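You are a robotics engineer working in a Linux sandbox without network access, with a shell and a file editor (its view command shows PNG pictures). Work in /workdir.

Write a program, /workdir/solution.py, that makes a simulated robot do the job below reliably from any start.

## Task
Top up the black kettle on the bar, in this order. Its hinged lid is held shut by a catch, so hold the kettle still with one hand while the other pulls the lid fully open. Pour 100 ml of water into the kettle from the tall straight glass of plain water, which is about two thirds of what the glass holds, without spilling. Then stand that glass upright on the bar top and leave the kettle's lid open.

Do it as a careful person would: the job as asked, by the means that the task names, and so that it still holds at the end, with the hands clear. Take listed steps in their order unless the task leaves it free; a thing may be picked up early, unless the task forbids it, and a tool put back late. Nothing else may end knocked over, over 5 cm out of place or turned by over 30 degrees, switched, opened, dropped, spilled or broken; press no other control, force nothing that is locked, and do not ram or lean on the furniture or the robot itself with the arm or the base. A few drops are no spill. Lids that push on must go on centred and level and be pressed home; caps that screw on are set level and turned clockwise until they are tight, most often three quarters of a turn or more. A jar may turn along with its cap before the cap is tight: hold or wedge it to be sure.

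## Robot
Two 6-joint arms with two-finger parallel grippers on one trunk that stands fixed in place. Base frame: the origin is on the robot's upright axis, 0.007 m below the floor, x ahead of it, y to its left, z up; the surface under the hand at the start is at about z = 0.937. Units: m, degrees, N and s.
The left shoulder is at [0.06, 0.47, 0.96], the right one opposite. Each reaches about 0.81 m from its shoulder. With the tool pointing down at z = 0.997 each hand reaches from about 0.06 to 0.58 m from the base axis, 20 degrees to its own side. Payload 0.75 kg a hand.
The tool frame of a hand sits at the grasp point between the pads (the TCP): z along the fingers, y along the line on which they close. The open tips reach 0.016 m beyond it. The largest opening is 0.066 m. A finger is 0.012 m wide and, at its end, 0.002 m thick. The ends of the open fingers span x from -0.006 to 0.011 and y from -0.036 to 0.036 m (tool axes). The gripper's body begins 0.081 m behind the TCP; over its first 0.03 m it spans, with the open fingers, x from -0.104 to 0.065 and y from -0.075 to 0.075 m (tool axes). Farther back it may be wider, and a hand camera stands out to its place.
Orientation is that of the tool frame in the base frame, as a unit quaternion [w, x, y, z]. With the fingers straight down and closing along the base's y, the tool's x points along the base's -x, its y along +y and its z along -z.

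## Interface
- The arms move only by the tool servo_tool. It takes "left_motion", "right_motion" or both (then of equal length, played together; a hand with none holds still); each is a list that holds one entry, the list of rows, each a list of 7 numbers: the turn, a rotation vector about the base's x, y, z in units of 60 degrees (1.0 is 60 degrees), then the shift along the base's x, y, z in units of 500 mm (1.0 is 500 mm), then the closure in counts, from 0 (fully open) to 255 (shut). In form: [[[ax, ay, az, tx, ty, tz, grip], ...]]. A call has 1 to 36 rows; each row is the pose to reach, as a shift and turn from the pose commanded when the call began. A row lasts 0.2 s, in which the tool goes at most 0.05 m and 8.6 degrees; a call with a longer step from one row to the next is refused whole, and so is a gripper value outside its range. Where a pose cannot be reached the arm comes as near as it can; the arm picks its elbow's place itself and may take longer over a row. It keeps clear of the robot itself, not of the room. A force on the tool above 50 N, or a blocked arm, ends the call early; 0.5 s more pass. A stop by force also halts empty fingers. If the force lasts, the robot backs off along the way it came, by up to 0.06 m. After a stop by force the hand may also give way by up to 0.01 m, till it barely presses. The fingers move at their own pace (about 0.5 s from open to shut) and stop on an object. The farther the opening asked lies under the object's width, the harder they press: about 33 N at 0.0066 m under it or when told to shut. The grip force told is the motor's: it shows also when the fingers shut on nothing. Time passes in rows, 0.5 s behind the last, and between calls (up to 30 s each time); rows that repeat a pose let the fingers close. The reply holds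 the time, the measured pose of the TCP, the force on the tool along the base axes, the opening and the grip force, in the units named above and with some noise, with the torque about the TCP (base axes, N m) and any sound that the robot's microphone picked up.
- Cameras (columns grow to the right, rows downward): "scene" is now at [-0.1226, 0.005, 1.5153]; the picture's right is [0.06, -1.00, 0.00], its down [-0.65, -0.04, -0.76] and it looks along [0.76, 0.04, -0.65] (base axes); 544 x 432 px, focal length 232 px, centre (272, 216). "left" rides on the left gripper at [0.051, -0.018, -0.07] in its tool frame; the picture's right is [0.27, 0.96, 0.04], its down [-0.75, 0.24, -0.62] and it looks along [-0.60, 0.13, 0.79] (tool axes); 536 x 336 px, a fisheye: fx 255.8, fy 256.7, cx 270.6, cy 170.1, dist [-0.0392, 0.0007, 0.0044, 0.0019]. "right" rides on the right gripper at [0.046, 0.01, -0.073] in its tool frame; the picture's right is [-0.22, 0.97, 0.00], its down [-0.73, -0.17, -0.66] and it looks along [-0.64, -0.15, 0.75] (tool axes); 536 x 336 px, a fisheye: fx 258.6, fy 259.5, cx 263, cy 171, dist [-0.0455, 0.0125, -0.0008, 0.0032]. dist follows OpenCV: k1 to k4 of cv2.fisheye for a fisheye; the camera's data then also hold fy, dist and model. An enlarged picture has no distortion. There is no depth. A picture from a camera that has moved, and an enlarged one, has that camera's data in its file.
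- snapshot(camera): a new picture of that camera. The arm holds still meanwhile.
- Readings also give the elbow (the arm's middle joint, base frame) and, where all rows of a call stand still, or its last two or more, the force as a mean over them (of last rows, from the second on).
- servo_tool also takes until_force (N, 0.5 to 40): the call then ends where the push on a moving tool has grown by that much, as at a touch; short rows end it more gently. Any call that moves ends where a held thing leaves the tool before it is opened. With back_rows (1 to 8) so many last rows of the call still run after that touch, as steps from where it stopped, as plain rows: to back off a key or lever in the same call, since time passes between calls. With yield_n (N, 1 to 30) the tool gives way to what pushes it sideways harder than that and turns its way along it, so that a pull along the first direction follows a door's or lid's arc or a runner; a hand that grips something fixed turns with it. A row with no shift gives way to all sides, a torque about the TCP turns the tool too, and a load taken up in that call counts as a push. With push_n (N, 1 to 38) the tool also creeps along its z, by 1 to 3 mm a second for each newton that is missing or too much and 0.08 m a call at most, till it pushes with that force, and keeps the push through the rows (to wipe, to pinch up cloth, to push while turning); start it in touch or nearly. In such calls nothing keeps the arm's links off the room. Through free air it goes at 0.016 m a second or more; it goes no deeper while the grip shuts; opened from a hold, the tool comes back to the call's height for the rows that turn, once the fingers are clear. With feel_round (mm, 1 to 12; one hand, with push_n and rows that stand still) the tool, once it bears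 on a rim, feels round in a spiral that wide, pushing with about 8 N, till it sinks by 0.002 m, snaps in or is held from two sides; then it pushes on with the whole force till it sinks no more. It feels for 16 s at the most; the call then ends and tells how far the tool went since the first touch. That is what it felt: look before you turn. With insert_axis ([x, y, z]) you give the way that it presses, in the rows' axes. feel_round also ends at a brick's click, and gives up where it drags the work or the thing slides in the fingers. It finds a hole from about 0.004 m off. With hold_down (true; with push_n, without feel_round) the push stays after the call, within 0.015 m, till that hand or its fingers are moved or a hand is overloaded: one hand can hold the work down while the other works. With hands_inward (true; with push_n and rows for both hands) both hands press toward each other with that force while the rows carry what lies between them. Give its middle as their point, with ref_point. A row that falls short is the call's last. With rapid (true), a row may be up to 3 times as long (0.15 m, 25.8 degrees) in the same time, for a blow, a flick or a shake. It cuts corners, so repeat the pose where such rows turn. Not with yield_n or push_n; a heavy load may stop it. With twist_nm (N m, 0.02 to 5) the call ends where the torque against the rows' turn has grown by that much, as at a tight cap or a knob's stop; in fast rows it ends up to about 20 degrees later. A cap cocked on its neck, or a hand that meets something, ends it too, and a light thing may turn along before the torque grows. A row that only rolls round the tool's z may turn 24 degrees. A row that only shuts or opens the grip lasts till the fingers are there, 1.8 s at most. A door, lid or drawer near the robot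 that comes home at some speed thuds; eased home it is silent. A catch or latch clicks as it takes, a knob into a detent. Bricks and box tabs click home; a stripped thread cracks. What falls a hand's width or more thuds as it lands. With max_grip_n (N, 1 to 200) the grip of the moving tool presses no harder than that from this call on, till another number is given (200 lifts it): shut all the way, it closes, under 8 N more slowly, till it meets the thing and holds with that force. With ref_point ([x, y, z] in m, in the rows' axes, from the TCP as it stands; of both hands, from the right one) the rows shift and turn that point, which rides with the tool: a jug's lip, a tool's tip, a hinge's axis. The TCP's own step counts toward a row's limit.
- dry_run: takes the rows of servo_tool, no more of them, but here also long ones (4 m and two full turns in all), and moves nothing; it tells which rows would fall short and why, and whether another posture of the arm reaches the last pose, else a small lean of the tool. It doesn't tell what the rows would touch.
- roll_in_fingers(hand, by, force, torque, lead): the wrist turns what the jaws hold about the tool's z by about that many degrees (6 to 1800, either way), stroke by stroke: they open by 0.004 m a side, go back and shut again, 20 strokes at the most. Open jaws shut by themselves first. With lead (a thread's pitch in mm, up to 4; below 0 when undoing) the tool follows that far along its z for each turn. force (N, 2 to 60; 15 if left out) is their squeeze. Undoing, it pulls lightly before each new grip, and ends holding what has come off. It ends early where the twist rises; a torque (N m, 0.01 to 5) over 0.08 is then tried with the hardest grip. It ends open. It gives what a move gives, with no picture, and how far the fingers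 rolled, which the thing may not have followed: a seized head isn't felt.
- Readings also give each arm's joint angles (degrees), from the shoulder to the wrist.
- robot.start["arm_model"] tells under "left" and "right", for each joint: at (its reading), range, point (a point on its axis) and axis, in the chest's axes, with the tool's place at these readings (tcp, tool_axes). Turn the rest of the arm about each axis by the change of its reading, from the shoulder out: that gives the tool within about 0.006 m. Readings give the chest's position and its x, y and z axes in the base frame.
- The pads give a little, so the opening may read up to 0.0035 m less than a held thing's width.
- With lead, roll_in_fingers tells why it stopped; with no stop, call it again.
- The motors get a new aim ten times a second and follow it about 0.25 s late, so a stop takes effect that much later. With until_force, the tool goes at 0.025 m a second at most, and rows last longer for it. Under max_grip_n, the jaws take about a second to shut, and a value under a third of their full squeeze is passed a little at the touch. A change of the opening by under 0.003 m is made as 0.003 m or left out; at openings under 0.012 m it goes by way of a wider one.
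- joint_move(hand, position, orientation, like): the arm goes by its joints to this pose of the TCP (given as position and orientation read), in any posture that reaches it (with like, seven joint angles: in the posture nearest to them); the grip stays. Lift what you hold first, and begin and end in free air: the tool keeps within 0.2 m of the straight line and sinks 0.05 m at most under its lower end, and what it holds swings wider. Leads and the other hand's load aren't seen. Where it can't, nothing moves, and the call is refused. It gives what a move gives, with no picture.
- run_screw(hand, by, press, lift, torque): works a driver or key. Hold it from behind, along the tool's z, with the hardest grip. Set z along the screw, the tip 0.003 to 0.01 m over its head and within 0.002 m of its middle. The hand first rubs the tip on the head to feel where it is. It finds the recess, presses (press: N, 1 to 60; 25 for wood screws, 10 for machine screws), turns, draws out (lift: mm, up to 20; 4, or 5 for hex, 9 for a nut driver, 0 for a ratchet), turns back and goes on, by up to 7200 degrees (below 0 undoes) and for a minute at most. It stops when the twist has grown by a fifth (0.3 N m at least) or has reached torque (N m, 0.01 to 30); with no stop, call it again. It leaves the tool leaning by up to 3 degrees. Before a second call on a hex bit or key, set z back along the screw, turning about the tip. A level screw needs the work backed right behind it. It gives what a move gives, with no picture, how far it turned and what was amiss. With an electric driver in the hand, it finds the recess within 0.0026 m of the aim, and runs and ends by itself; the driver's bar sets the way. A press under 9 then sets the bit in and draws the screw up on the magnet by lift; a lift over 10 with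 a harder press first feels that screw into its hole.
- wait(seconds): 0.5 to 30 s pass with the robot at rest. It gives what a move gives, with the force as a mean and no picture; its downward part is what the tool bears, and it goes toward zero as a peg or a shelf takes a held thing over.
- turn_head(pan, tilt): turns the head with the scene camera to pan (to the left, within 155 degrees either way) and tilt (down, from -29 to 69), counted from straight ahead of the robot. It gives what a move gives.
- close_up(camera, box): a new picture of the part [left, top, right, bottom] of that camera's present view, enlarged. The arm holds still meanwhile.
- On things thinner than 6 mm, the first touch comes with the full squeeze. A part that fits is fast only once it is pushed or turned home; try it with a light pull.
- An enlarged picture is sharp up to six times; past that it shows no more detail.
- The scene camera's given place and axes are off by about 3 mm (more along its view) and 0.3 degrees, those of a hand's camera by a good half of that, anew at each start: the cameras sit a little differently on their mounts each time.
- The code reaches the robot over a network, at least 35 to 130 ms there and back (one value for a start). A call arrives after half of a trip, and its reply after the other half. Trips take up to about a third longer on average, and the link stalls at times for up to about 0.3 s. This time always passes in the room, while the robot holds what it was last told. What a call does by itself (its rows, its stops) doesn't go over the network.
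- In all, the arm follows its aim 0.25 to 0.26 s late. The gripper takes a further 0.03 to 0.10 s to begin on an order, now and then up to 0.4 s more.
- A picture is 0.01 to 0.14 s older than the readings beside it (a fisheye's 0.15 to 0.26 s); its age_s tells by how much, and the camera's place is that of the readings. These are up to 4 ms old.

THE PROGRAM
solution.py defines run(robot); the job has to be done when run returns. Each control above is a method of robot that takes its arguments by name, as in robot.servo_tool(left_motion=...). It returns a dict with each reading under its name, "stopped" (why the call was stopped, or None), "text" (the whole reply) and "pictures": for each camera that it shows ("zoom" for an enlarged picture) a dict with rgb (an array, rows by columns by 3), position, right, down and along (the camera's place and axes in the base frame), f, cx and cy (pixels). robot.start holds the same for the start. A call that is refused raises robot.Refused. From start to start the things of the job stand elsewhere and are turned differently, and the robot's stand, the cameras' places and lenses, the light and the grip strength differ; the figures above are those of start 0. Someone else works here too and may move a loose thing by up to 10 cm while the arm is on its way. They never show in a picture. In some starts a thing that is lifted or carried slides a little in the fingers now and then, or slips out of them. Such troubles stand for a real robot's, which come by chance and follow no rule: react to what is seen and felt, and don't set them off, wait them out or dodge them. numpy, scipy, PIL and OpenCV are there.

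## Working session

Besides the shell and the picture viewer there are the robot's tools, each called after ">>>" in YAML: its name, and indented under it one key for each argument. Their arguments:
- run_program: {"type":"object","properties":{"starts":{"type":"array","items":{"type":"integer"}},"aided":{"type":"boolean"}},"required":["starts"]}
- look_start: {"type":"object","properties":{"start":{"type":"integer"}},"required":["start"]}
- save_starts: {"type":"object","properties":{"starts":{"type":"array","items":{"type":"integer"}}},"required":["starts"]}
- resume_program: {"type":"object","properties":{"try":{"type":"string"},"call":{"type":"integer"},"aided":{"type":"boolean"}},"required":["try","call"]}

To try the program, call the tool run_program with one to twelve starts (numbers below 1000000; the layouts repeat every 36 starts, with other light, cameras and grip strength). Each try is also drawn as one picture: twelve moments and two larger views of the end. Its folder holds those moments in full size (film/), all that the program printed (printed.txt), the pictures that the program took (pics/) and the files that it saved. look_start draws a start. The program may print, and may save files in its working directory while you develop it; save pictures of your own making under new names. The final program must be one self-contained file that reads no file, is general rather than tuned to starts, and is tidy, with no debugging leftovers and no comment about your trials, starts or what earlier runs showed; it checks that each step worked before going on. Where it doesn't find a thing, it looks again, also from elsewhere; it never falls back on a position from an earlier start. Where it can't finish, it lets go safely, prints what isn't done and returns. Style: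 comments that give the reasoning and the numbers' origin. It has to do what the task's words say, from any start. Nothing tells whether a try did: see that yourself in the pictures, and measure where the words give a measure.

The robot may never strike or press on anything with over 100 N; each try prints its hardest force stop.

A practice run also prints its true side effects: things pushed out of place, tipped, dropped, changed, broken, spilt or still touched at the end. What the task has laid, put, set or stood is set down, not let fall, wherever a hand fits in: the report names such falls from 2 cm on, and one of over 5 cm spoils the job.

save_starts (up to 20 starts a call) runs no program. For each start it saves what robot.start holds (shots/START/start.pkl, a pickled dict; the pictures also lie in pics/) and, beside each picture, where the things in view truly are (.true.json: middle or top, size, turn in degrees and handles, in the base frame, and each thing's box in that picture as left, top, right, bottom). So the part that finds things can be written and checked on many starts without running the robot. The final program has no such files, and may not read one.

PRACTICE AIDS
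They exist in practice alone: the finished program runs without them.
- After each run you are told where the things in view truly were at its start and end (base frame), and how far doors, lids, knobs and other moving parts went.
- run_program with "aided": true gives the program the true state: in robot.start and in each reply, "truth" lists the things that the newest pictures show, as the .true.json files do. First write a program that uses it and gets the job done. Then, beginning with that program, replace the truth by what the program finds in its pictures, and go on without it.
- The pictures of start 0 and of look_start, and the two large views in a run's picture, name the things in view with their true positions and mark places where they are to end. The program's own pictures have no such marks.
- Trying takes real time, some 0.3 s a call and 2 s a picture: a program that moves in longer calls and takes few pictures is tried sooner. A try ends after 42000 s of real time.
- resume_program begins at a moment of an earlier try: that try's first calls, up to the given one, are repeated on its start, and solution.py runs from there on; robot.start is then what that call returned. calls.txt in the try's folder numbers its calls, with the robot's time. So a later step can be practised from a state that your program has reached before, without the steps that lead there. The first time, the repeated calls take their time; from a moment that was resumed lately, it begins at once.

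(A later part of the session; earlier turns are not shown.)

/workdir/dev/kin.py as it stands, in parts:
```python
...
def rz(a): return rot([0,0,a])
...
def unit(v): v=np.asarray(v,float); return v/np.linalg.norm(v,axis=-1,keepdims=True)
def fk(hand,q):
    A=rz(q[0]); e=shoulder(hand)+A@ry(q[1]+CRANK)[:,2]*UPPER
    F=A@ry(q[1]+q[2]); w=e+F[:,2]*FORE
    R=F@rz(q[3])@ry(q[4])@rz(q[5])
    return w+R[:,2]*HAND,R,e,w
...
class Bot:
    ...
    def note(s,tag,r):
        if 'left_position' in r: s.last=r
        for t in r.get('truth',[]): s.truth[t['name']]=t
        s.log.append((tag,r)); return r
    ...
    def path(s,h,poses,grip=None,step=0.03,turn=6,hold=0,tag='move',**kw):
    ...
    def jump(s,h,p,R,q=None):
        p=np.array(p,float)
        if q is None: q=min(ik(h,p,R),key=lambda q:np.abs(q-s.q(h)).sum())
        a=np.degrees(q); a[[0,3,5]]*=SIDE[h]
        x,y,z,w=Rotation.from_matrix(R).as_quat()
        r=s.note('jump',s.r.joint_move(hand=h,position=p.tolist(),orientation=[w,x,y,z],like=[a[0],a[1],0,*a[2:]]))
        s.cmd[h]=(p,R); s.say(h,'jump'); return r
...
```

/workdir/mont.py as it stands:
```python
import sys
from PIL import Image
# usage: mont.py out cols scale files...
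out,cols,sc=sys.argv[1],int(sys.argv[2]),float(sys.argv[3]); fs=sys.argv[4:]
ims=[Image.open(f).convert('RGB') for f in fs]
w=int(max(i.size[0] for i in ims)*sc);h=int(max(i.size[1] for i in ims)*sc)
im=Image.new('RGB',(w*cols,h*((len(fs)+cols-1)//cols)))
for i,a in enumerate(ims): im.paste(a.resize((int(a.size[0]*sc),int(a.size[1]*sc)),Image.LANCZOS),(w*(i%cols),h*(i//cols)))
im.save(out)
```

View /workdir/runs/005_start22/film.png

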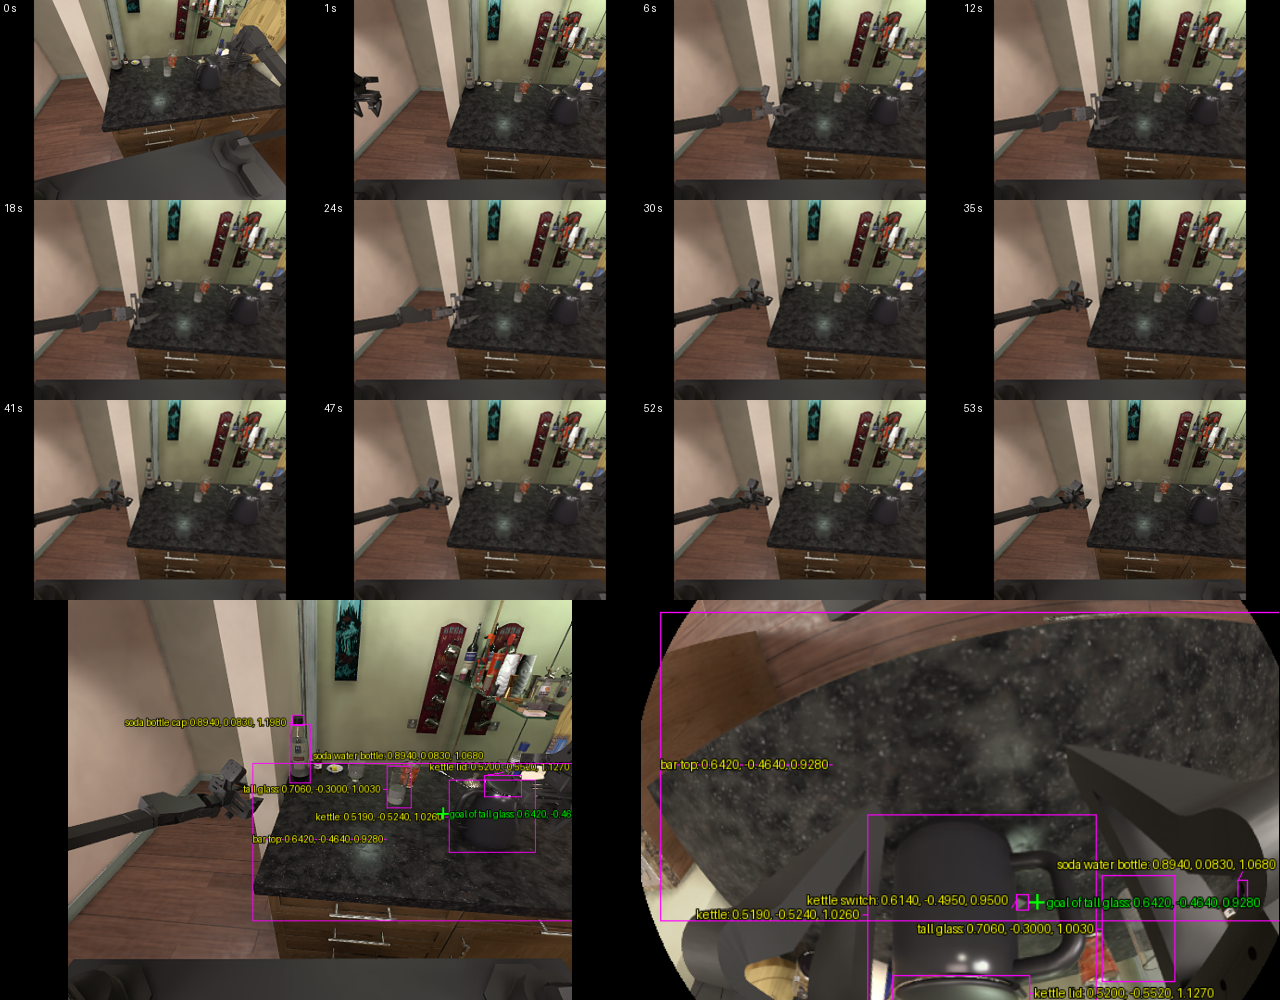

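```bash
cd /workdir; cat > dev/g1.py <<'E'
import sys; sys.path.insert(0,'dev')
from kin import *
import pickle
L=pickle.load(open('runs/005_start22/log.pkl','rb'))
def proj(p,X):
    d=np.array(X)-p['position']
    return np.stack([p['cx']+p['f']*d@p['right']/(d@p['along']),p['cy']+p['f']*d@p['down']/(d@p['along'])],-1)
ims=[]
for tag,r in L:
    if 'left_position' in r: last=r
    if tag=='g':
        p=r['pictures']['zoom']; w,x,y,z=last['left_orientation']; R=Rotation.from_quat([x,y,z,w]).as_matrix(); t=np.array(last['left_position'])
        im=cv2.resize(p['rgb'],None,fx=1.5,fy=1.5,interpolation=cv2.INTER_CUBIC)
        ax=0 if len(ims)<2 else 1
        for a in np.arange(-0.14,0.1,0.02):
            for z in np.arange(-0.3,0.03,0.02):
                X=np.zeros(3);X[ax]=a;X[2]=z
                u=proj(p,t+R@X)*1.5
                cv2.circle(im,tuple(int(v) for v in u),2,(255,255,0) if abs(a)<1e-6 or abs(z*10-round(z*10))<1e-6 else (0,255,0),-1)
        ims.append(im)
print(L[6][1].keys())
p=L[0][1]['pictures']['left'];print(p['position']-L[0][1]['left_position'])
cv2.imwrite('pics/a.png',np.vstack([np.hstack(ims[:2]),np.hstack([ims[5],ims[6]])])[...,::-1])
E
python3 dev/g1.py
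```

```text
dict_keys(['stopped', 'text', '2.99 times; it has an f, cx and cy of its own', 'truth', 'pictures'])
[-0.051  -0.0104  0.0732]
```

View /workdir/pics/a.png

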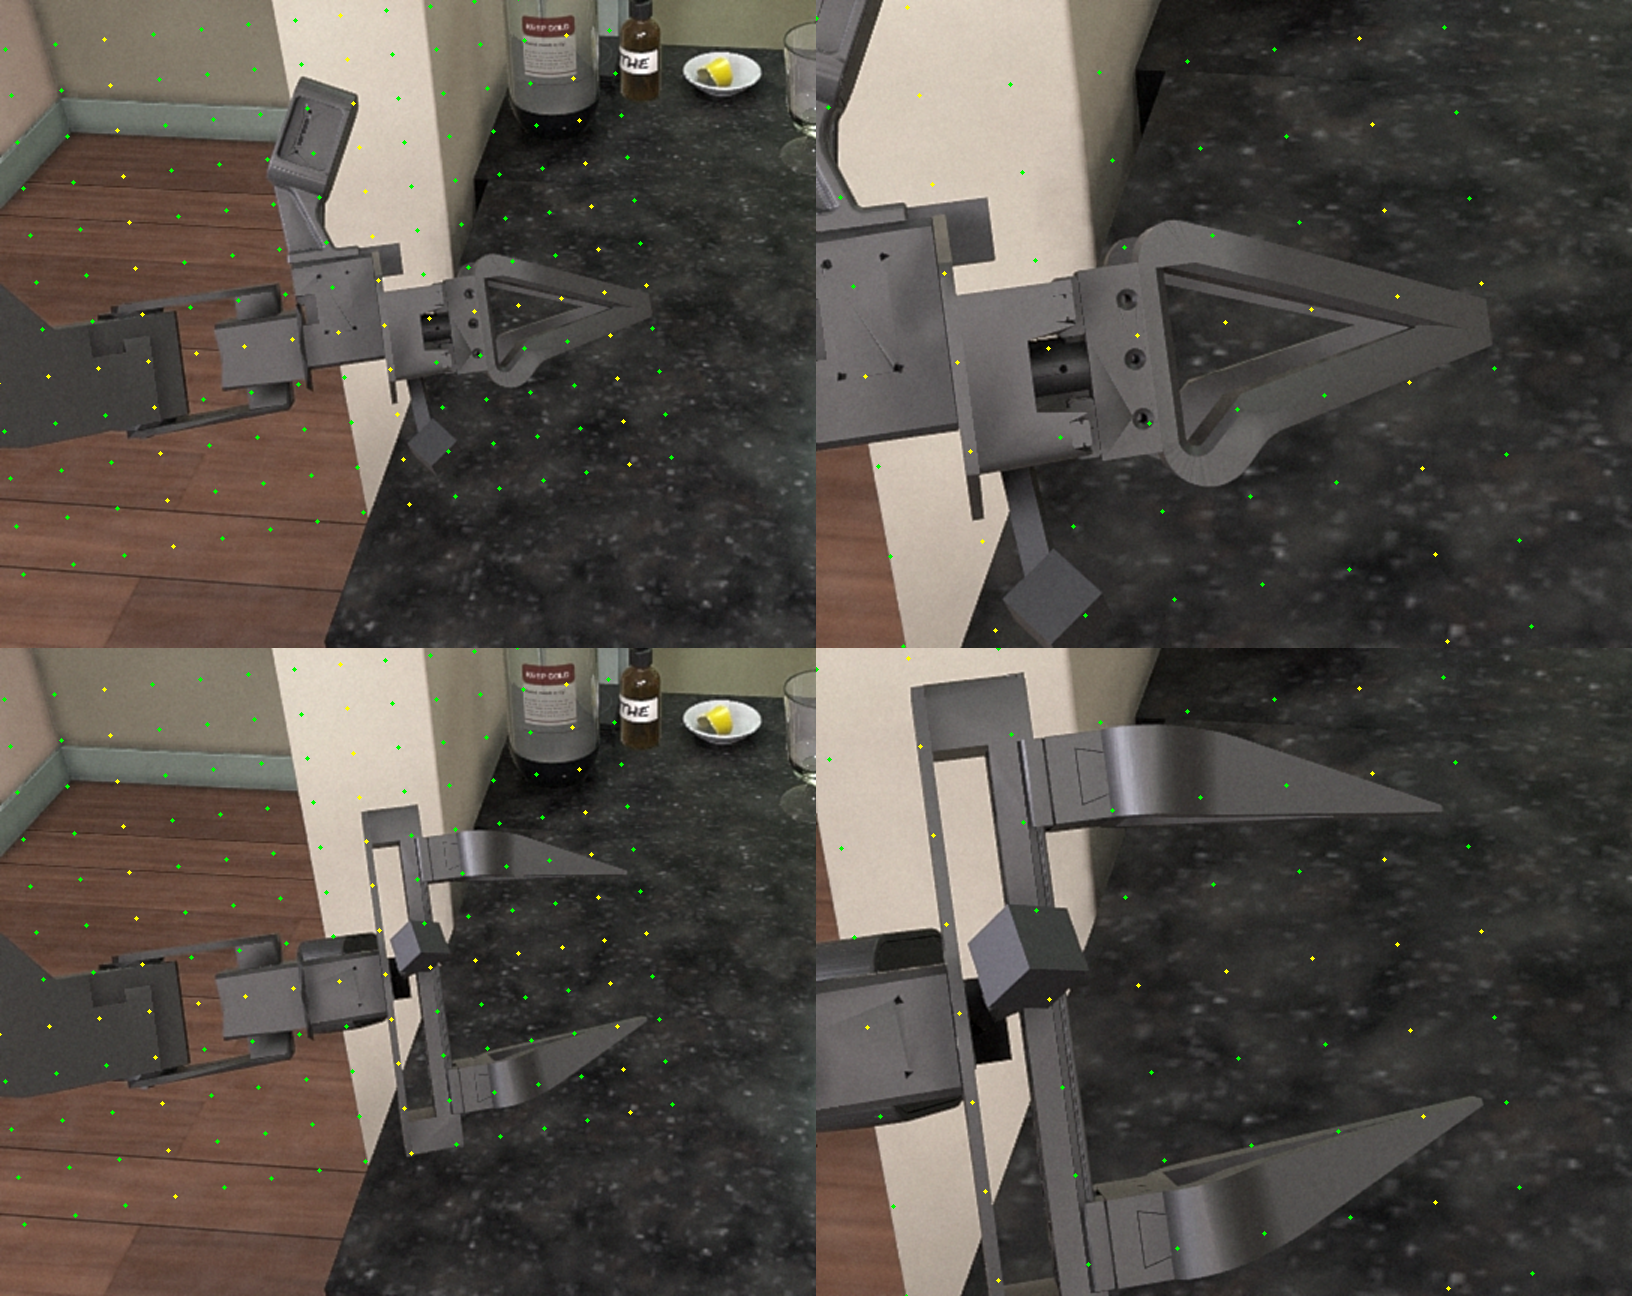

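```bash
cd /workdir; cat > dev/t2.py <<'E'
def main(b):
    h='left'; rng=np.random.default_rng(0); D=[]
    for q0 in ([10,-5,110,60,30,-50],[10,20,70,30,35,-30],[10,45,30,-40,45,30],[10,10,50,0,70,0],[10,40,70,0,-30,0]):
        q=np.radians(q0); p,R,_,_=fk(h,q); b.jump(h,p,R,q)
        D.append((q,b.q(h),0))
        for i in range(14):
            a=[6,6,0.5,0.5,1,1,2][i%7]
            qn=q+np.radians(a)*rng.choice([-1,1],6)*rng.uniform(.5,1,6) if a<6 else np.radians(q0)+np.radians(a)*rng.choice([-1,1],6)
            b.path(h,[fk(h,q+(qn-q)*t)[:2] for t in (.25,.5,.75,1)]); q=qn
            D.append((q,b.q(h),1))
            if i==1:
                b.note('w',b.r.wait(seconds=3)); D.append((q,b.q(h),2))
    import pickle; pickle.dump(D,open('D.pkl','wb'))
E
cat dev/kin.py dev/t2.py > solution.py
```

```text
(no output)
```

>>> run_program:
  starts: [22,58]
  aided: true

```text
start 22: the program crashed; ended at 107 s after 65 calls; force stops 0; side effects: none; picture: runs/006_start22/film.png
truly, at the start (base frame, m): kettle middle [0.519, -0.524, 1.026], turned 93.0 degrees; kettle lid middle [0.52, -0.552, 1.127], turned to -0.0 degrees (shut 0.0, open 82.0); tall glass middle [0.706, -0.3, 1.003], turned 133.0 degrees; bar top top [0.642, -0.464, 0.928], turned -95.0 degrees; kettle switch middle [0.614, -0.495, 0.95], turned to -0.0 degrees (shut 0.0, open 14.0)
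truly, at the end (base frame, m): kettle middle [0.519, -0.524, 1.026], turned 93.0 degrees; kettle lid middle [0.52, -0.552, 1.127], turned to -0.0 degrees (shut 0.0, open 82.0); tall glass middle [0.706, -0.3, 1.003], turned 133.0 degrees; bar top top [0.642, -0.464, 0.928], turned -95.0 degrees; kettle switch middle [0.614, -0.495, 0.95], turned to -0.0 degrees (shut 0.0, open 14.0)
truly, parts that move: kettle lid turns from 0 (shut) to 82 (open) degrees: -0 at the start, -0 to -0 on the way, -0 at the end; kettle switch turns from 0 (shut) to 14 (open) degrees: -0 at the start, -0 to -0 on the way, -0 at the end
Traceback (most recent call last):
  File "solution.py", line 93, in run
    try: main(b)
         ~~~~^^^
  File "solution.py", line 98, in main
    q=np.radians(q0); p,R,_,_=fk(h,q); b.jump(h,p,R,q)
                                       ~~~~~~^^^^^^^^^
  File "solution.py", line 72, in jump
    r=s.note('jump',s.r.joint_move(hand=h,position=p.tolist(),orientation=[w,x,y,z],like=[a[0],a[1],0,*a[2:]]))
                    ~~~~~~~~~~~~~~^^^^^^^^^^^^^^^^^^^^^^^^^^^^^^^^^^^^^^^^^^^^^^^^^^^^^^^^^^^^^^^^^^^^^^^^^^^^
Refused: it found no way there; nothing moved

start 58: the program crashed; ended at 110 s after 65 calls; force stops 0; side effects: none; picture: runs/006_start58/film.png
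truly, at the start (base frame, m): kettle middle [0.519, -0.524, 1.026], turned 93.0 degrees; kettle lid middle [0.52, -0.552, 1.127], turned to -0.0 degrees (shut 0.0, open 82.0); tall glass middle [0.706, -0.3, 1.003], turned 133.0 degrees; bar top top [0.642, -0.464, 0.928], turned -95.0 degrees; kettle switch middle [0.614, -0.495, 0.95], turned to -0.0 degrees (shut 0.0, open 14.0)
truly, at the end (base frame, m): kettle middle [0.519, -0.524, 1.026], turned 93.0 degrees; kettle lid middle [0.52, -0.552, 1.127], turned to -0.0 degrees (shut 0.0, open 82.0); tall glass middle [0.706, -0.3, 1.003], turned 133.0 degrees; bar top top [0.642, -0.464, 0.928], turned -95.0 degrees; kettle switch middle [0.614, -0.495, 0.95], turned to -0.0 degrees (shut 0.0, open 14.0)
truly, parts that move: kettle lid turns from 0 (shut) to 82 (open) degrees: -0 at the start, -0 to -0 on the way, -0 at the end; kettle switch turns from 0 (shut) to 14 (open) degrees: -0 at the start, -0 to -0 on the way, -0 at the end
Traceback (most recent call last):
  File "solution.py", line 93, in run
    try: main(b)
         ~~~~^^^
  File "solution.py", line 98, in main
    q=np.radians(q0); p,R,_,_=fk(h,q); b.jump(h,p,R,q)
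                                       ~~~~~~^^^^^^^^^
  File "solution.py", line 72, in jump
    r=s.note('jump',s.r.joint_move(hand=h,position=p.tolist(),orientation=[w,x,y,z],like=[a[0],a[1],0,*a[2:]]))
                    ~~~~~~~~~~~~~~^^^^^^^^^^^^^^^^^^^^^^^^^^^^^^^^^^^^^^^^^^^^^^^^^^^^^^^^^^^^^^^^^^^^^^^^^^^^
Refused: it found no way there; nothing moved
```

```bash
cd /workdir; cat > dev/a2.py <<'E'
import sys; sys.path.insert(0,'dev')
from kin import *
import pickle
np.set_printoptions(linewidth=200,suppress=True,precision=1)
h='left'; rng=np.random.default_rng(0); C=[]
for q0 in ([10,-5,110,60,30,-50],[10,20,70,30,35,-30],[10,45,30,-40,45,30],[10,10,50,0,70,0]):
    q=np.radians(q0); C.append(q)
    for i in range(14):
        a=[6,6,0.5,0.5,1,1,2][i%7]
        q=q+np.radians(a)*rng.choice([-1,1],6)*rng.uniform(.5,1,6) if a<6 else np.radians(q0)+np.radians(a)*rng.choice([-1,1],6)
        C.append(q)
        if i==1: C.append(q)
C=np.degrees(C); Ms=[]
for s in (22,58):
    L=pickle.load(open(f'runs/006_start{s}/log.pkl','rb'))[1:]
    M=np.array([np.array(r['left_joint angles'])[[0,1,3,4,5,6]]*[-1,1,1,-1,1,-1] for t,r in L]); Ms.append(M)
    print('fk err',np.abs([fk(h,np.radians(m))[0]-r['left_position'] for m,(t,r) in zip(M,L)]).max(0)*1e3)
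for i in list(range(0,10))+list(range(16,26))+list(range(32,42))+list(range(48,58)):
    f=lambda a:' '.join(f'{x:5.1f}' for x in a)
    print(L[i][0],f(C[i]-C[i-1]),'|',f(Ms[0][i]-C[i]),'|',f(Ms[1][i]-C[i]))
E
python3 dev/a2.py
```

```text
fk err [0.4 0.7 1. ]
fk err [0.7 0.7 0.9]
jump  -8.0 -19.4  64.9  54.3 -44.4 -45.6 |  -0.1  -0.1   0.1  -0.1   0.2  -0.1 |  -0.2   0.0  -0.2  -0.5   0.7   0.3
move   6.0   6.0   6.0  -6.0  -6.0  -6.0 |  -0.3   0.1  -0.0   0.5   0.2  -0.4 |  -0.3   0.3  -0.6   0.3   0.5  -0.1
move -12.0 -12.0 -12.0  12.0  12.0  12.0 |   0.2   2.0   1.0  -0.2  -0.1  -0.5 |   0.3   2.0   0.9  -0.6  -0.4   0.0
w   0.0   0.0   0.0   0.0   0.0   0.0 |   0.1   1.9   1.0  -0.2   0.0  -0.5 |   0.2   2.0   0.8  -0.6  -0.3   0.0
move   0.5   0.5   0.3   0.5   0.3   0.4 |  -0.2   1.4   0.6  -0.4   0.0   0.1 |   0.0   1.5   0.4  -0.4  -0.1  -0.3
move   0.3  -0.4  -0.3   0.3  -0.4   0.4 |  -0.2   1.8   0.9  -0.2   0.5   0.1 |  -0.2   1.9   0.7  -0.1   0.4  -0.2
move  -1.0   0.8   0.8  -0.8  -0.7   0.6 |   0.1   1.0  -0.0  -0.3   0.5   0.3 |   0.1   1.1  -0.0   0.2   0.5  -0.2
move   0.7   0.9   1.0   0.7  -0.8  -0.7 |  -0.2   0.0  -0.1   0.1   0.1  -0.4 |  -0.3   0.1  -0.2  -0.1   0.3  -0.3
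move   1.9   1.2   1.6  -1.1   1.8  -1.8 |   0.0   0.1  -0.2  -0.2  -0.5   0.3 |  -0.5   0.2  -0.1   0.2  -0.1  -0.5
move  -2.5  -3.1   8.6   0.5 -12.2 -11.0 |   0.1   1.8  -0.3  -0.7   0.4   0.6 |   0.1   1.9  -0.1  -0.1   0.3   0.0
jump  -3.5  30.4 -44.9 -27.5  -2.5  24.2 |   0.1   0.3   0.8   0.0   0.8  -0.1 |   0.1   0.1   1.1   0.0   0.5  -0.0
move   6.0   6.0  -6.0   6.0   6.0  -6.0 |  -0.1  -0.1   1.6  -0.3  -0.4   0.3 |  -0.1   0.4   0.9  -0.5  -0.3   0.6
move -12.0   0.0  12.0 -12.0 -12.0  12.0 |   0.4   0.5   0.0  -0.3   0.4   0.4 |   0.2   0.6  -0.4   0.0   0.4  -0.1
w   0.0   0.0   0.0   0.0   0.0   0.0 |   0.4   0.5   0.1  -0.4   0.3   0.5 |   0.1   0.6  -0.3  -0.1   0.3  -0.1
move   0.3  -0.4   0.3   0.4  -0.4   0.5 |   0.1   0.9   0.0  -0.3   0.5   0.1 |  -0.2   1.0  -0.4   0.1   0.7   0.0
move  -0.3  -0.4  -0.5   0.4   0.3  -0.3 |   0.2   1.3   0.4  -0.3   0.2   0.2 |   0.1   1.4   0.1  -0.0   0.4   0.0
move  -0.6   0.8  -0.8  -0.9  -0.8  -0.6 |   0.1   0.5   0.9  -0.3   0.5   0.6 |   0.1   0.6   0.9   0.4   0.3  -0.1
move  -1.0  -0.7  -0.8   0.8   0.9   0.6 |   0.2   1.2   0.5  -0.5   0.4  -0.0 |   0.1   1.3   0.9   0.2   0.3  -0.6
move   1.8  -1.4  -1.8   1.0   1.4  -1.1 |  -0.3   2.6   1.0   0.2  -0.0  -0.2 |  -0.0   2.7   0.5  -0.9   0.4   0.8
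move  -0.1   2.1   3.6  -1.7  10.6   1.0 |  -0.1   0.5  -0.2   0.1  -0.2   0.1 |   0.2   0.6  -0.5  -0.1   0.0   0.3
jump  -5.9  17.5 -45.3 -64.6  12.8  52.1 |   0.1   0.1   1.3   0.9  -0.3  -0.5 |   0.1   0.6   0.3   1.1   0.4  -1.0
move   6.0   6.0   6.0   6.0   6.0   6.0 |  -0.1  -0.1   1.3  -0.3  -0.6   0.4 |  -0.1   1.0  -1.0   0.2   0.7  -0.3
move -12.0 -12.0   0.0 -12.0   0.0   0.0 |   0.3   3.3   0.4   0.5   0.4  -0.2 |   0.2   3.5   0.2   0.6   0.4  -0.2
w   0.0   0.0   0.0   0.0   0.0   0.0 |   0.3   3.2   0.4   0.3   0.3  -0.2 |   0.2   3.5   0.2   0.5   0.4  -0.2
move  -0.4  -0.3   0.3  -0.5   0.4  -0.5 |   0.1   3.0   0.3   0.4  -0.2   0.4 |   0.2   3.2  -0.1   0.7   0.3  -0.1
move  -0.3   0.3   0.5   0.4  -0.4  -0.3 |   0.2   2.7   0.5   0.1   0.1   0.5 |   0.1   2.8  -0.1   0.6   0.4  -0.2
move  -0.7   0.8  -0.9  -0.5  -0.8   0.6 |   0.1   2.1  -0.0   0.8   0.7  -0.3 |   0.1   2.2   0.3   0.8   0.7  -0.5
move   0.6   1.0   0.9  -0.7   0.9   0.8 |  -0.2   1.0  -0.3   0.2  -0.0   0.1 |  -0.3   1.2  -0.3   0.5  -0.0  -0.4
move   1.8   1.4  -1.3   2.0   1.8  -1.5 |   0.0   1.0  -0.4   0.2   0.7  -0.1 |  -0.2   0.2   0.8   0.1  -0.3   0.2
move  -1.0  -3.1 -11.5  11.4  -1.9 -11.1 |   0.2   2.2   2.2  -0.5  -0.2   0.6 |   0.1   3.7  -0.3   0.3   0.9  -0.6
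jump  -5.5 -44.2  27.4  31.4  20.7 -37.4 |   0.2   2.4  -0.4  -0.3   0.1   0.1 |   0.2   2.7  -0.8  -0.3   0.3   0.3
move   6.0   6.0  -6.0   6.0   6.0   6.0 |  -0.2   0.9  -0.4  -0.2   0.7  -0.2 |  -0.1   0.1   0.9  -0.2   0.0  -0.2
move -12.0 -12.0  12.0 -12.0 -12.0 -12.0 |   0.2   2.3  -0.2   0.2   0.5  -0.1 |   0.4   2.4  -0.8   0.2   1.1   0.4
w   0.0   0.0   0.0   0.0   0.0   0.0 |   0.2   2.3  -0.2   0.0   0.4   0.0 |   0.3   2.4  -0.8   0.2   1.1   0.3
move   0.3   0.4   0.3  -0.3   0.5   0.4 |   0.1   1.9  -0.0  -0.0   0.2  -0.1 |   0.0   2.0  -0.2  -0.0   0.2  -0.1
move  -0.4  -0.3   0.3   0.4   0.3  -0.3 |   0.2   2.0   0.4  -0.2  -0.3   0.2 |   0.0   2.3  -0.1   0.1  -0.0   0.1
move   0.5   0.6  -0.9  -0.9  -0.8   0.6 |  -0.3   1.5   0.8   0.6   0.5  -0.3 |  -0.2   1.7   0.3   0.4   0.8  -0.4
move   0.9   0.8  -0.8  -0.5  -0.6   0.8 |  -0.1   0.7   0.7   0.0   0.7  -0.2 |  -0.0   0.9   0.3  -0.2   0.9   0.0
move   1.2  -1.6   1.7   1.1   1.3   1.7 |  -0.1   2.1   0.2  -0.1  -0.3  -0.1 |  -0.1   2.3  -0.1  -0.1   0.3  -0.1
move  -2.4  12.1 -12.6   0.2  -0.7  -3.2 |   0.0   0.4   0.4   0.2   0.6  -0.1 |   0.2   0.0   1.2   0.1   0.4   0.5
```

```bash
cd /workdir
cat > dev/r1.py <<'E'
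import sys; sys.path.insert(0,'dev')
from kin import *
import pickle
def proj(p,X):
    d=np.array(X)-p['position']
    return np.stack([p['cx']+p['f']*(d@p['right'])/(d@p['along']),p['cy']+p['f']*(d@p['down'])/(d@p['along'])],-1)-0.5
def rect(p,o,a,b,ra,rb,k):
    A,B=np.meshgrid(np.arange(ra[0],ra[1],1/k),np.arange(rb[1],rb[0],-1/k))
    u=proj(p,o+A[...,None]*a+B[...,None]*b).astype(np.float32)
    im=cv2.remap(p['rgb'],u[...,0],u[...,1],cv2.INTER_CUBIC); im=(255*(im/255.)**0.7).astype(np.uint8)
    for x in np.arange(-20,25):
        for y in np.arange(-20,25):
            cv2.circle(im,(int(round((x/100-ra[0])*k)),int(round((rb[1]-y/100)*k))),2 if x%5==0 and y%5==0 else 1,(255,0,0) if x==0 or y==0 else (255,255,0) if x%5==0 and y%5==0 else (0,160,0),-1)
    return im
d=pickle.load(open('runs/004_start7/out.pkl','rb')); T={t['name']:t for t in d['start']['truth']}
k=T['kettle']; R=rz(np.radians(k['yaw'])); o=np.array([*k['centre'][:2],k['foot_top_z'][0]])-R[:,0]*0.0312
a=rect(d['kettle']['pictures']['zoom'],o,R[:,0],R[:,2],(-.1,.16),(-.05,.25),3000)
d=pickle.load(open('runs/004_start8/out.pkl','rb')); T={t['name']:t for t in d['start']['truth']}
k=T['kettle']; R=rz(np.radians(k['yaw'])); o=np.array([*k['centre'][:2],k['foot_top_z'][0]])-R[:,0]*0.0312
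b=rect(d['kettle lid']['pictures']['zoom'],o+[0,0,0.195],R[:,1],R[:,0],(-.07,.07),(-.1,.1),4500)
g=T['tall glass'];o=np.array([*g['centre'][:2],g['foot_top_z'][0]]); p=d['tall glass']['pictures']['zoom']
c=rect(p,o,unit(np.cross(o-p['position'],[0,0,1])),np.array([0,0,1]),(-.04,.04),(-.025,.175),4500)
cv2.imwrite('pics/a.png',np.hstack([a[:900],b[:900],c[:900]])[...,::-1])
E
python3 dev/r1.py
```

```text
(no output)
```

View /workdir/pics/a.png

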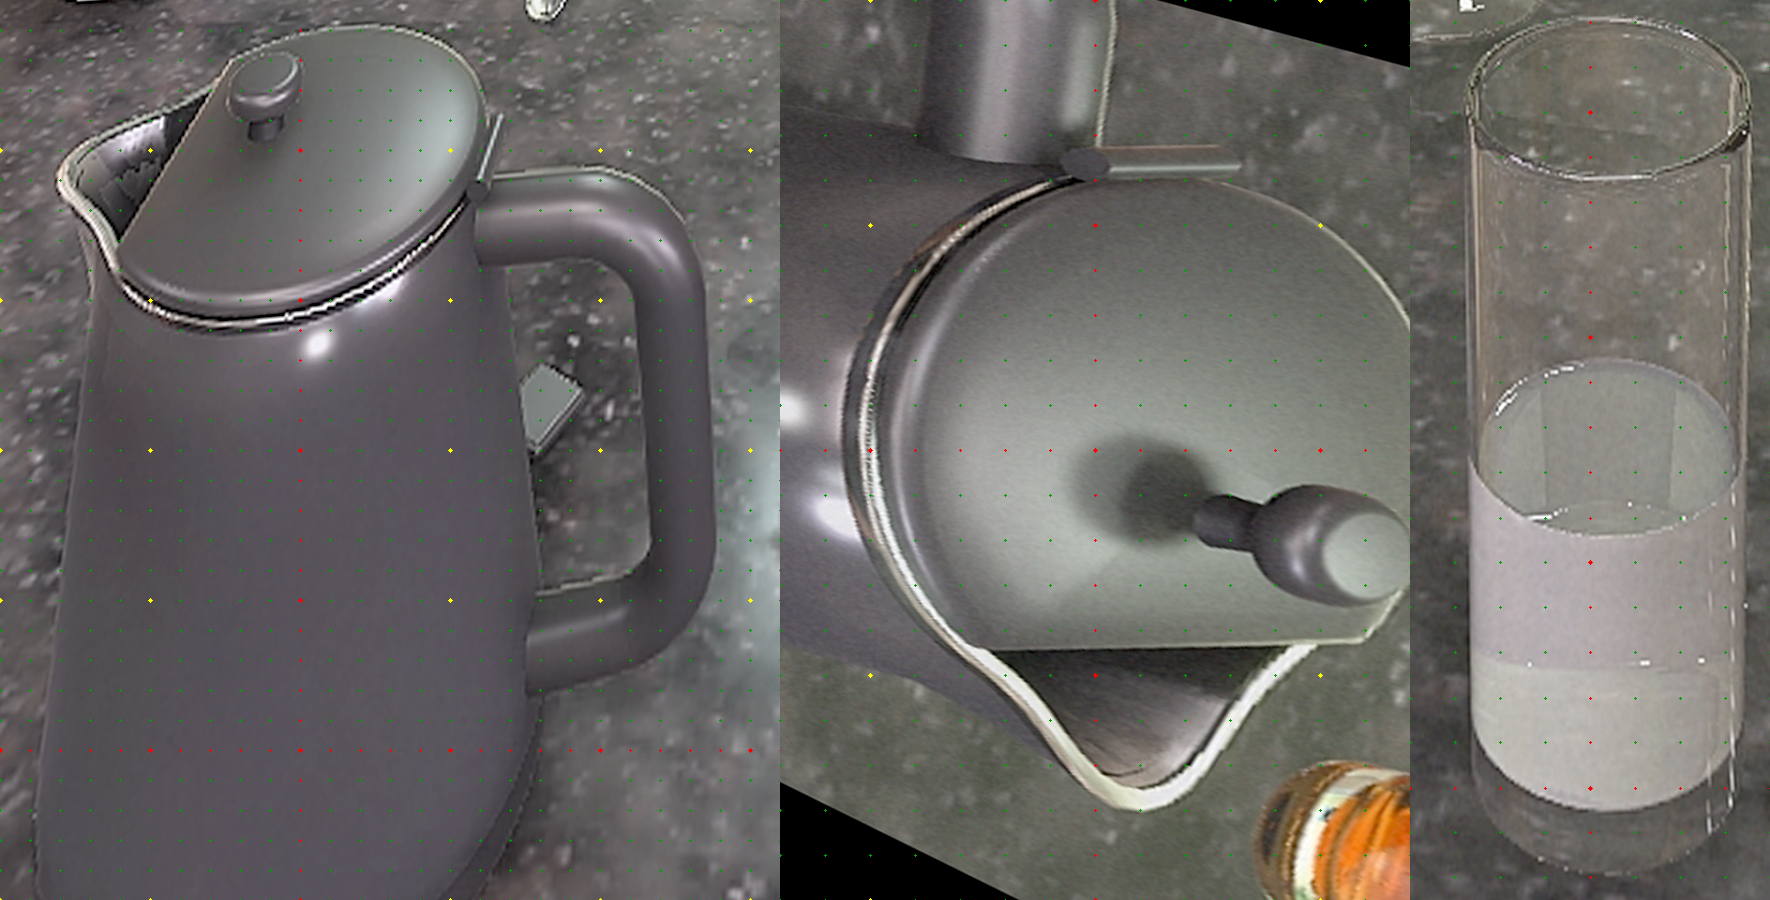

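```bash
cd /workdir; mkdir -p src; cat > src/10_geometry.py <<'E'
import cv2
import numpy as np
from scipy import ndimage
from scipy.spatial.transform import Rotation

DEG = np.pi / 180
X, Y, Z = np.eye(3)


class Trouble(Exception):
    """A step did not work; the message says what was seen or felt."""


# ---------------------------------------------------------------- geometry
# A pose is a 4 x 4 matrix. All helpers take stacks of them as well.

def norm(v):
    return np.linalg.norm(v, axis=-1)


def unit(v):
    return v / np.maximum(norm(v), 1e-12)[..., None]


def wrap(angle):
    return (angle + np.pi) % (2 * np.pi) - np.pi


def bearing(v):
    return np.arctan2(v[..., 1], v[..., 0])


def pose(axes=np.eye(3), at=np.zeros(3)):
    axes, at = np.asarray(axes), np.asarray(at)
    out = np.zeros(np.broadcast_shapes(axes.shape[:-2], at.shape[:-1]) + (4, 4))
    out[..., :3, :3], out[..., :3, 3], out[..., 3, 3] = axes, at, 1
    return out


def shift(x=0.0, y=0.0, z=0.0):
    return pose(at=np.stack(np.broadcast_arrays(x, y, z), -1))


def turn(axis, angle):
    angle = np.asarray(angle, float)[..., None, None]
    k = np.cross(np.eye(3), axis)
    return pose(np.eye(3) + np.sin(angle) * k + (1 - np.cos(angle)) * k @ k)


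def twist(step):
    """The pose of six numbers: a shift and a rotation vector."""
    return pose(Rotation.from_rotvec(step[..., 3:]).as_matrix(), step[..., :3])


def rotvec(T):
    return Rotation.from_matrix(T[..., :3, :3]).as_rotvec()


def inverse(T):
    back = np.swapaxes(T[..., :3, :3], -1, -2)
    return pose(back, -(back @ T[..., :3, 3:])[..., 0])


def place(T):
    return T[..., :3, 3]


def carry(T, points):
    """Points of T's frame in the frame that T is given in."""
    points = np.asarray(points, float)
    if points.ndim == 1:
        return T[..., :3, :3] @ points + place(T)
    return points @ np.swapaxes(T[..., :3, :3], -1, -2) + place(T)[..., None, :]


def glide(A, B, count=None):
    """Poses on the straight way from A (left out) to B, 1 cm or 3 degrees apart."""
    spin, way = rotvec(B @ inverse(A)), place(B) - place(A)
    count = count or 1 + int(max(norm(way) / 0.01, norm(spin) / (3 * DEG)))
    part = np.arange(1, count + 1)[:, None] / count
    return pose(Rotation.from_rotvec(part * spin).as_matrix() @ A[:3, :3], place(A) + part * way)


def grid(*ranges):
    return [g.ravel() for g in np.meshgrid(*ranges, indexing="ij")]


def to_segment(points, a, b):
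    a, way = np.asarray(a), np.subtract(b, a)
    part = np.clip((points - a) @ way / (way @ way), 0, 1)
    return norm(points - a - part[..., None] * way)


def to_corner(a, b):
    """Signed distance to a solid from the signed distances to two faces at right angles."""
    return np.hypot(np.maximum(a, 0), np.maximum(b, 0)) + np.minimum(np.maximum(a, b), 0)


# ---------------------------------------------------------------- the arms' build
# Lengths and ranges as robot.start["arm_model"] gives them. The wrist's axes meet in a
# point, so the joint angles of a pose follow in closed form. The left arm counts its
# first, fourth and sixth joint the other way round.
SHOULDER = {"left": np.array([0.06, 0.47, 0.96]), "right": np.array([0.06, -0.47, 0.96])}
SENSE = {"left": np.array([-1, 1, 1, -1, 1, -1]), "right": np.ones(6)}
UPPER_ARM, FOREARM, HAND, CRANK = 0.3059, 0.3000, 0.1998, 11.28 * DEG
LOWEST = np.array([-175, -104, 2, -175, -105, -175]) * DEG
HIGHEST = np.array([175, 70, 178, 175, 126, 175]) * DEG


def arm_frames(side, q):
    """Poses of the elbow and the tool at joint angles q."""
    q = np.moveaxis(np.asarray(q), -1, 0)
    elbow = shift(*SHOULDER[side]) @ turn(Z, q[0]) @ turn(Y, q[1] + CRANK) @ shift(z=UPPER_ARM)
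    wrist = elbow @ turn(Y, q[2] - CRANK) @ shift(z=FOREARM)
    return elbow, wrist @ turn(Z, q[3]) @ turn(Y, q[4]) @ turn(Z, q[5]) @ shift(z=HAND)


def tool_pose(side, q):
    return arm_frames(side, q)[1]


def joint_angles(side, T, bend):
    """Joint angles of tool pose T, elbow up, the wrist bent to side +1 or -1; NaN out of reach."""
    wrist = carry(T, [0, 0, -HAND]) - SHOULDER[side]
    cos = (norm(wrist) ** 2 - UPPER_ARM ** 2 - FOREARM ** 2) / (2 * UPPER_ARM * FOREARM)
    fold = np.arccos(np.where(np.abs(cos) < 1, cos, np.nan))
    lean = (np.arctan2(norm(wrist[..., :2]), wrist[..., 2])
            - np.arctan2(FOREARM * np.sin(fold), UPPER_ARM + FOREARM * cos))
    M = inverse(turn(Z, bearing(wrist)) @ turn(Y, lean + fold)) @ T
    return np.stack([bearing(wrist), lean - CRANK, fold + CRANK,
                     np.arctan2(bend * M[..., 1, 2], bend * M[..., 0, 2]),
                     bend * np.arccos(np.clip(M[..., 2, 2], -1, 1)),
                     np.arctan2(bend * M[..., 2, 1], -bend * M[..., 2, 0])], -1)


def leeway(q):
    """The angle left to the nearest joint end, straight elbow or straight wrist.

    A straight wrist is as bad as an end: there a small turn of the tool swings two joints
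    far round. Near a straight elbow a degree buys little reach, hence its offset.
    """
    ends = np.minimum(q - LOWEST, HIGHEST - q).min(-1)
    straight = np.minimum(q[..., 2] - CRANK - 10 * DEG, np.abs(q[..., 4]) - 6 * DEG)
    return np.nan_to_num(np.minimum(ends, straight), nan=-1.0)


def hand_balls(gap):
    """Balls (x, y, z, radius) that cover the hand, in the tool frame, measured off pictures."""
    finger = [(0.002, 0.002, 0.012, 0.005), (0.002, 0.005, -0.002, 0.007),
              (-0.006, 0.010, -0.018, 0.008), (0.009, 0.010, -0.018, 0.008),
              (-0.011, 0.015, -0.036, 0.011), (0.013, 0.015, -0.036, 0.011),
              (-0.015, 0.017, -0.054, 0.012), (0.019, 0.017, -0.054, 0.012),
              (0.0, 0.018, -0.074, 0.018)]
    fingers = [(x, s * (gap / 2 + y), z, r) for x, y, z, r in finger for s in (1, -1)]
    rail = [(x, y, -0.091, 0.015) for x in (-0.01, 0.01) for y in np.linspace(-0.063, 0.063, 6)]
    camera = [(0.055, 0.012, -0.079, 0.016), (0.055, -0.012, -0.079, 0.016)]
    bracket = [(-0.055, 0, -0.125, 0.024), (-0.088, 0, -0.115, 0.031)]
    wrist = [(-0.01, 0, -0.12, 0.034), (0, 0, -0.16, 0.03), (0, 0, -0.2, 0.036)]
    return np.array(fingers + rail + camera + bracket + wrist)


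def arm_balls(side, q, gap):
    """Centres and radii of the balls that cover hand and forearm; the fingertips come first."""
    elbow, tool = arm_frames(side, q)
    hand = hand_balls(gap)
    centres = carry(tool, hand[:, :3])
    part = np.linspace(0, 0.84, 6)[:, None]
    forearm = place(elbow)[..., None, :] * (1 - part) + centres[..., -1:, :] * part
    return np.concatenate([centres, forearm], -2), np.r_[hand[:, 3], np.full(6, 0.04)]


E
cat > dev/bot.py <<'E'
import pickle
def log(*a):
    with np.printoptions(precision=4,suppress=True,linewidth=250), open('log.txt','a') as f: print(*a,file=f)
HANDLE=[(0.06,0,0.177),(0.11,0,0.177),(0.124,0,0.16),(0.126,0,0.06),(0.11,0,0.042),(0.075,0,0.04)]
def kettle_dist(P,lid=0.0,handle=True,knob=True):
    rho=norm(P[...,:2]); z=P[...,2]
    d=to_corner(rho-np.interp(z,[0.03,0.195],[0.078,0.06]),z-0.196)
    d=np.minimum(d,to_segment(P,(-0.05,0,0.17),(-0.068,0,0.186))-0.014)
    d=np.minimum(d,to_segment(P,(0.04,-0.07,0.022),(0.054,-0.096,0.022))-0.018)
    if handle:
        for a,b in zip(HANDLE,HANDLE[1:]): d=np.minimum(d,to_segment(P,a,b)-0.014)
    L=shift(0.061,0,0.199)@turn(Y,lid)@shift(-0.061,0,-0.199); Q=carry(inverse(L),P)
    d=np.minimum(d,to_corner(np.maximum(norm(Q[...,:2])-0.058,-0.042-Q[...,0]),np.abs(Q[...,2]-0.2)-0.006))
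    if knob: d=np.minimum(d,norm(Q-[-0.014,0,0.222])-0.014)
    return d
def glass_dist(P): return to_corner(norm(P[...,:2])-0.032,np.abs(P[...,2]-0.075)-0.075)
class Bot:
    def __init__(s,robot):
        s.r=robot; s.log=[]; s.truth={}; s.note('start',robot.start)
        s.cmd={h:joint_angles(h,pose(np.diag([-1.,1,-1]),SHOULDER[h]+[0.24,0,0.2]),1) for h in SHOULDER}; s.grip={h:0 for h in SHOULDER}
        s.rng=np.random.default_rng(0)
    def note(s,tag,r):
        if 'left_position' in r: s.last=r
        for t in r.get('truth',[]): s.truth[t['name']]=t
        s.log.append((tag,r,dict(s.truth),{k:v for k,v in s.last.items() if k.startswith(('left','right'))})); return r
    def K(s):
        k=s.truth['kettle']; return shift(*k['centre'][:2],k['foot_top_z'][0])@turn(Z,k['yaw']*DEG)@shift(-0.0312)
    def G(s):
        k=s.truth['tall glass']; return shift(*k['centre'][:2],k['foot_top_z'][0])
    def q(s,h): return np.array(s.last[h+'_joint angles'])[[0,1,3,4,5,6]]*DEG*SENSE[h]
    def T(s,h):
        w,x,y,z=s.last[h+'_orientation']; return pose(Rotation.from_quat([x,y,z,w]).as_matrix(),s.last[h+'_position'])
    def clear(s,h,q,gap=0.066):
        P,r=arm_balls(h,q,gap); K=s.K()
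        d=np.minimum(P[...,2]-K[2,3],kettle_dist(carry(inverse(K),P),s.truth['kettle lid']['now']*DEG))
        d=np.minimum(d,glass_dist(P-place(s.G())))
        o='left' if h=='right' else 'right'; O,ro=arm_balls(o,s.q(o),0.066)
        d=np.minimum(d,(norm(P[...,None,:]-O[::2])-ro[::2]).min(-1))
        d=np.minimum(d,np.minimum(0.82-P[...,0],0.62+P[...,1]))
        return (d-r).min(-1)
    def lag(s,h,q,dq,old):
        e,T=arm_frames(h,q); reach=norm((0.5*place(e)+0.5*carry(T,[0,0,-0.12])-SHOULDER[h])[:2])
        up=np.array([-0.15,0.25,-0.25,-0.15,0,-0.15])*DEG; down=np.array([0.2,1.6+3.8*reach,0.95,0.15,0.4,0.15])*DEG
        return np.where(dq>0.02*DEG,up,np.where(dq<-0.02*DEG,down,old))
    def follow(s,h,Q,grip=None,speed=1.0,hold=0,tag='move',**kw):
        if grip is not None: s.grip[h]=grip
        q=s.q(h); c=s.cmd[h]; lag=q-c; C=[]
        for n in Q:
            lag=s.lag(h,n,n-q,lag); cn=n-lag
            A,B=tool_pose(h,c),tool_pose(h,cn)
            k=1+int(max(norm(place(A)-place(B))/0.04,norm(rotvec(B@inverse(A)))/(7.5*DEG),np.abs(cn-c).max()/(12*DEG))/speed)
            C+=list(np.linspace(c,cn,k+1)[1:]); q,c=n,cn
        C+=[c]*hold
        for i in range(0,len(C),36):
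            A=tool_pose(h,s.cmd[h]); B=tool_pose(h,np.array(C[i:i+36]))
            rows=np.c_[rotvec(B@inverse(A))/(60*DEG),(place(B)-place(A))/0.5,np.full(len(B),s.grip[h])]
            r=s.note(tag,s.r.servo_tool(**{h+'_motion':[rows.tolist()]},**kw)); s.cmd[h]=C[i:i+36][-1]
            if r['stopped']: s.cmd[h]=s.q(h)-lag; break
        s.say(h,tag,q); return r
    def say(s,h,tag,q):
        r=s.last
        log(len(s.log)-1,tag,h[0],r['time'],'err',np.round((place(s.T(h))-place(tool_pose(h,q)))*1e3,1),np.round((s.q(h)-q)/DEG,1),'F',np.round(r[h+'_contact_force']),'gap',r[h+'_finger_gap'],r[h+'_finger_force'],r['stopped'] or '',
          {k:v for k,v in r.items() if not k.startswith(('left_','right_','chest','head','left joints','right joints')) and k not in('time','text','pictures','truth','stopped')} or '')
    def line(s,a,b): return np.linspace(a,b,2+int(np.abs((b-a)*[1.6,1.6,1.3,.6,.7,.6]).max()/(4*DEG)))[1:]
    def route(s,h,goal,need=0.03):
        a=s.q(h); need=min(need,s.clear(h,a)-0.003,s.clear(h,goal)-0.003)
        V=(a+goal)/2+s.rng.normal(size=(300,6))*np.array([15,20,20,25,25,25])*DEG*np.linspace(0,1.5,300)[:,None]
        V=V[((V>LOWEST+.25)&(V<HIGHEST-.1)).all(1)]
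        for v in V[s.clear(h,V)>need]:
            Q=np.r_[s.line(a,v),s.line(v,goal)]
            if s.clear(h,Q).min()>need: return Q
    def travel(s,h,goal,**kw):
        Q=s.route(h,goal)
        if Q is None: log('no route'); return None
        return s.follow(h,Q,tag='travel',**kw)
    def slide(s,h,Ts,**kw):
        Q=joint_angles(h,np.reshape(Ts,(-1,4,4)),np.sign(s.q(h)[4])); assert not np.isnan(Q).any()
        return s.follow(h,Q,**kw)
    def snap(s,c,tag='snap'):
        r=s.note(tag,s.r.snapshot(camera=c)); p=r['pictures'][c]
        if c=='scene': s.scene=p
        return p
    def zoom(s,X,z=6,tag='zoom'):
        p=s.scene; d=np.array(X)-p['position']
        u=np.array([p['cx']+p['f']*d@p['right']/(d@p['along']),p['cy']+p['f']*d@p['down']/(d@p['along'])])
        w=np.array([272,216])/z; u=np.clip(u,w,[544,432]-w)
        return s.note(tag,s.r.close_up(camera='scene',box=[int(round(x)) for x in (*(u-w),*(u+w))]))['pictures']['zoom']
def run(robot):
    b=Bot(robot)
    try: main(b)
    finally: pickle.dump(b.log,open('log.pkl','wb'))
E
cat > dev/t3.py <<'E'
def main(b):
    K=b.K(); b.rng=np.random.default_rng(int(K[0,3]*1e4))
    b.note('head',b.r.turn_head(pan=0,tilt=35)); b.snap('scene','scene')
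    for y in (0.35,0,-0.35): b.zoom([0.55,y,1.0],2.5,'tile')
    b.zoom(carry(K,[0.025,0,0.11]),4,'kettle'); b.zoom(carry(K,[0.02,0,0.17]),6,'lid')
    if 'tall glass' in b.truth: b.zoom(carry(b.G(),[0,0,0.075]),6,'glass')
    for h in ('left','right'):
        home=b.q(h); n=3000; U=b.rng.uniform
        for kind,cnt in (('hk',9),('hg',3 if h=='left' else 0)):
            c=carry(K,[0.02,0,0.15]) if kind=='hk' else carry(b.G(),[0,0,0.07])
            R=turn(Z,bearing(c-SHOULDER[h])+U(-50,50,n)*DEG)@turn(Y,(90+U(-10,70,n))*DEG)@turn(Z,b.rng.choice([0,0,0,80,-80,170],n)*DEG)
            a=U(10,32,n)*DEG; d=U(0.2,0.36,n) if kind=='hk' else U(0.14,0.36,n)
            T=shift(*c)@R@shift(-0.05+d*np.sin(a),0,0.07-d*np.cos(a))
            Q=joint_angles(h,T,b.rng.choice([-1,1],n)); Q=Q[leeway(Q)>8*DEG]; Q=Q[b.clear(h,Q)>0.04][:cnt]
            Q=list(Q)
            while Q:
                q=Q.pop(int(np.argmin([np.abs(q-b.q(h)).sum() for q in Q])))
                if b.travel(h,q) is None: continue
                b.follow(h,[q],hold=1,tag='settle')
                b.snap(h,kind)
        b.travel(h,home)
E
cat src/10_geometry.py dev/bot.py dev/t3.py > solution.py; python3 -c "
exec(open('solution.py').read())
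q=np.array([.3,.2,1.2,.5,-.7,.9]); print(joint_angles('left',tool_pose('left',q),-1))
print(joint_angles('left',pose(np.diag([-1.,1,-1]),SHOULDER['left']+[0.24,0,0.2]),1)/DEG)
import pickle
E=[]
for t,r in pickle.load(open('runs/006_start22/log.pkl','rb')):
    E.append(place(tool_pose('left',np.array(r['left_joint angles'])[[0,1,3,4,5,6]]*DEG*SENSE['left']))-r['left_position'])
print(np.mean(E,0),np.std(E,0))
"
```

```text
[ 0.3  0.2  1.2  0.5 -0.7  0.9]
[  0.         -19.52435774  90.64735028   0.         108.87700746
   0.        ]
[ 1.95858240e-04  6.44029085e-05 -1.82550722e-04] [0.00018924 0.00030626 0.00037751]
```

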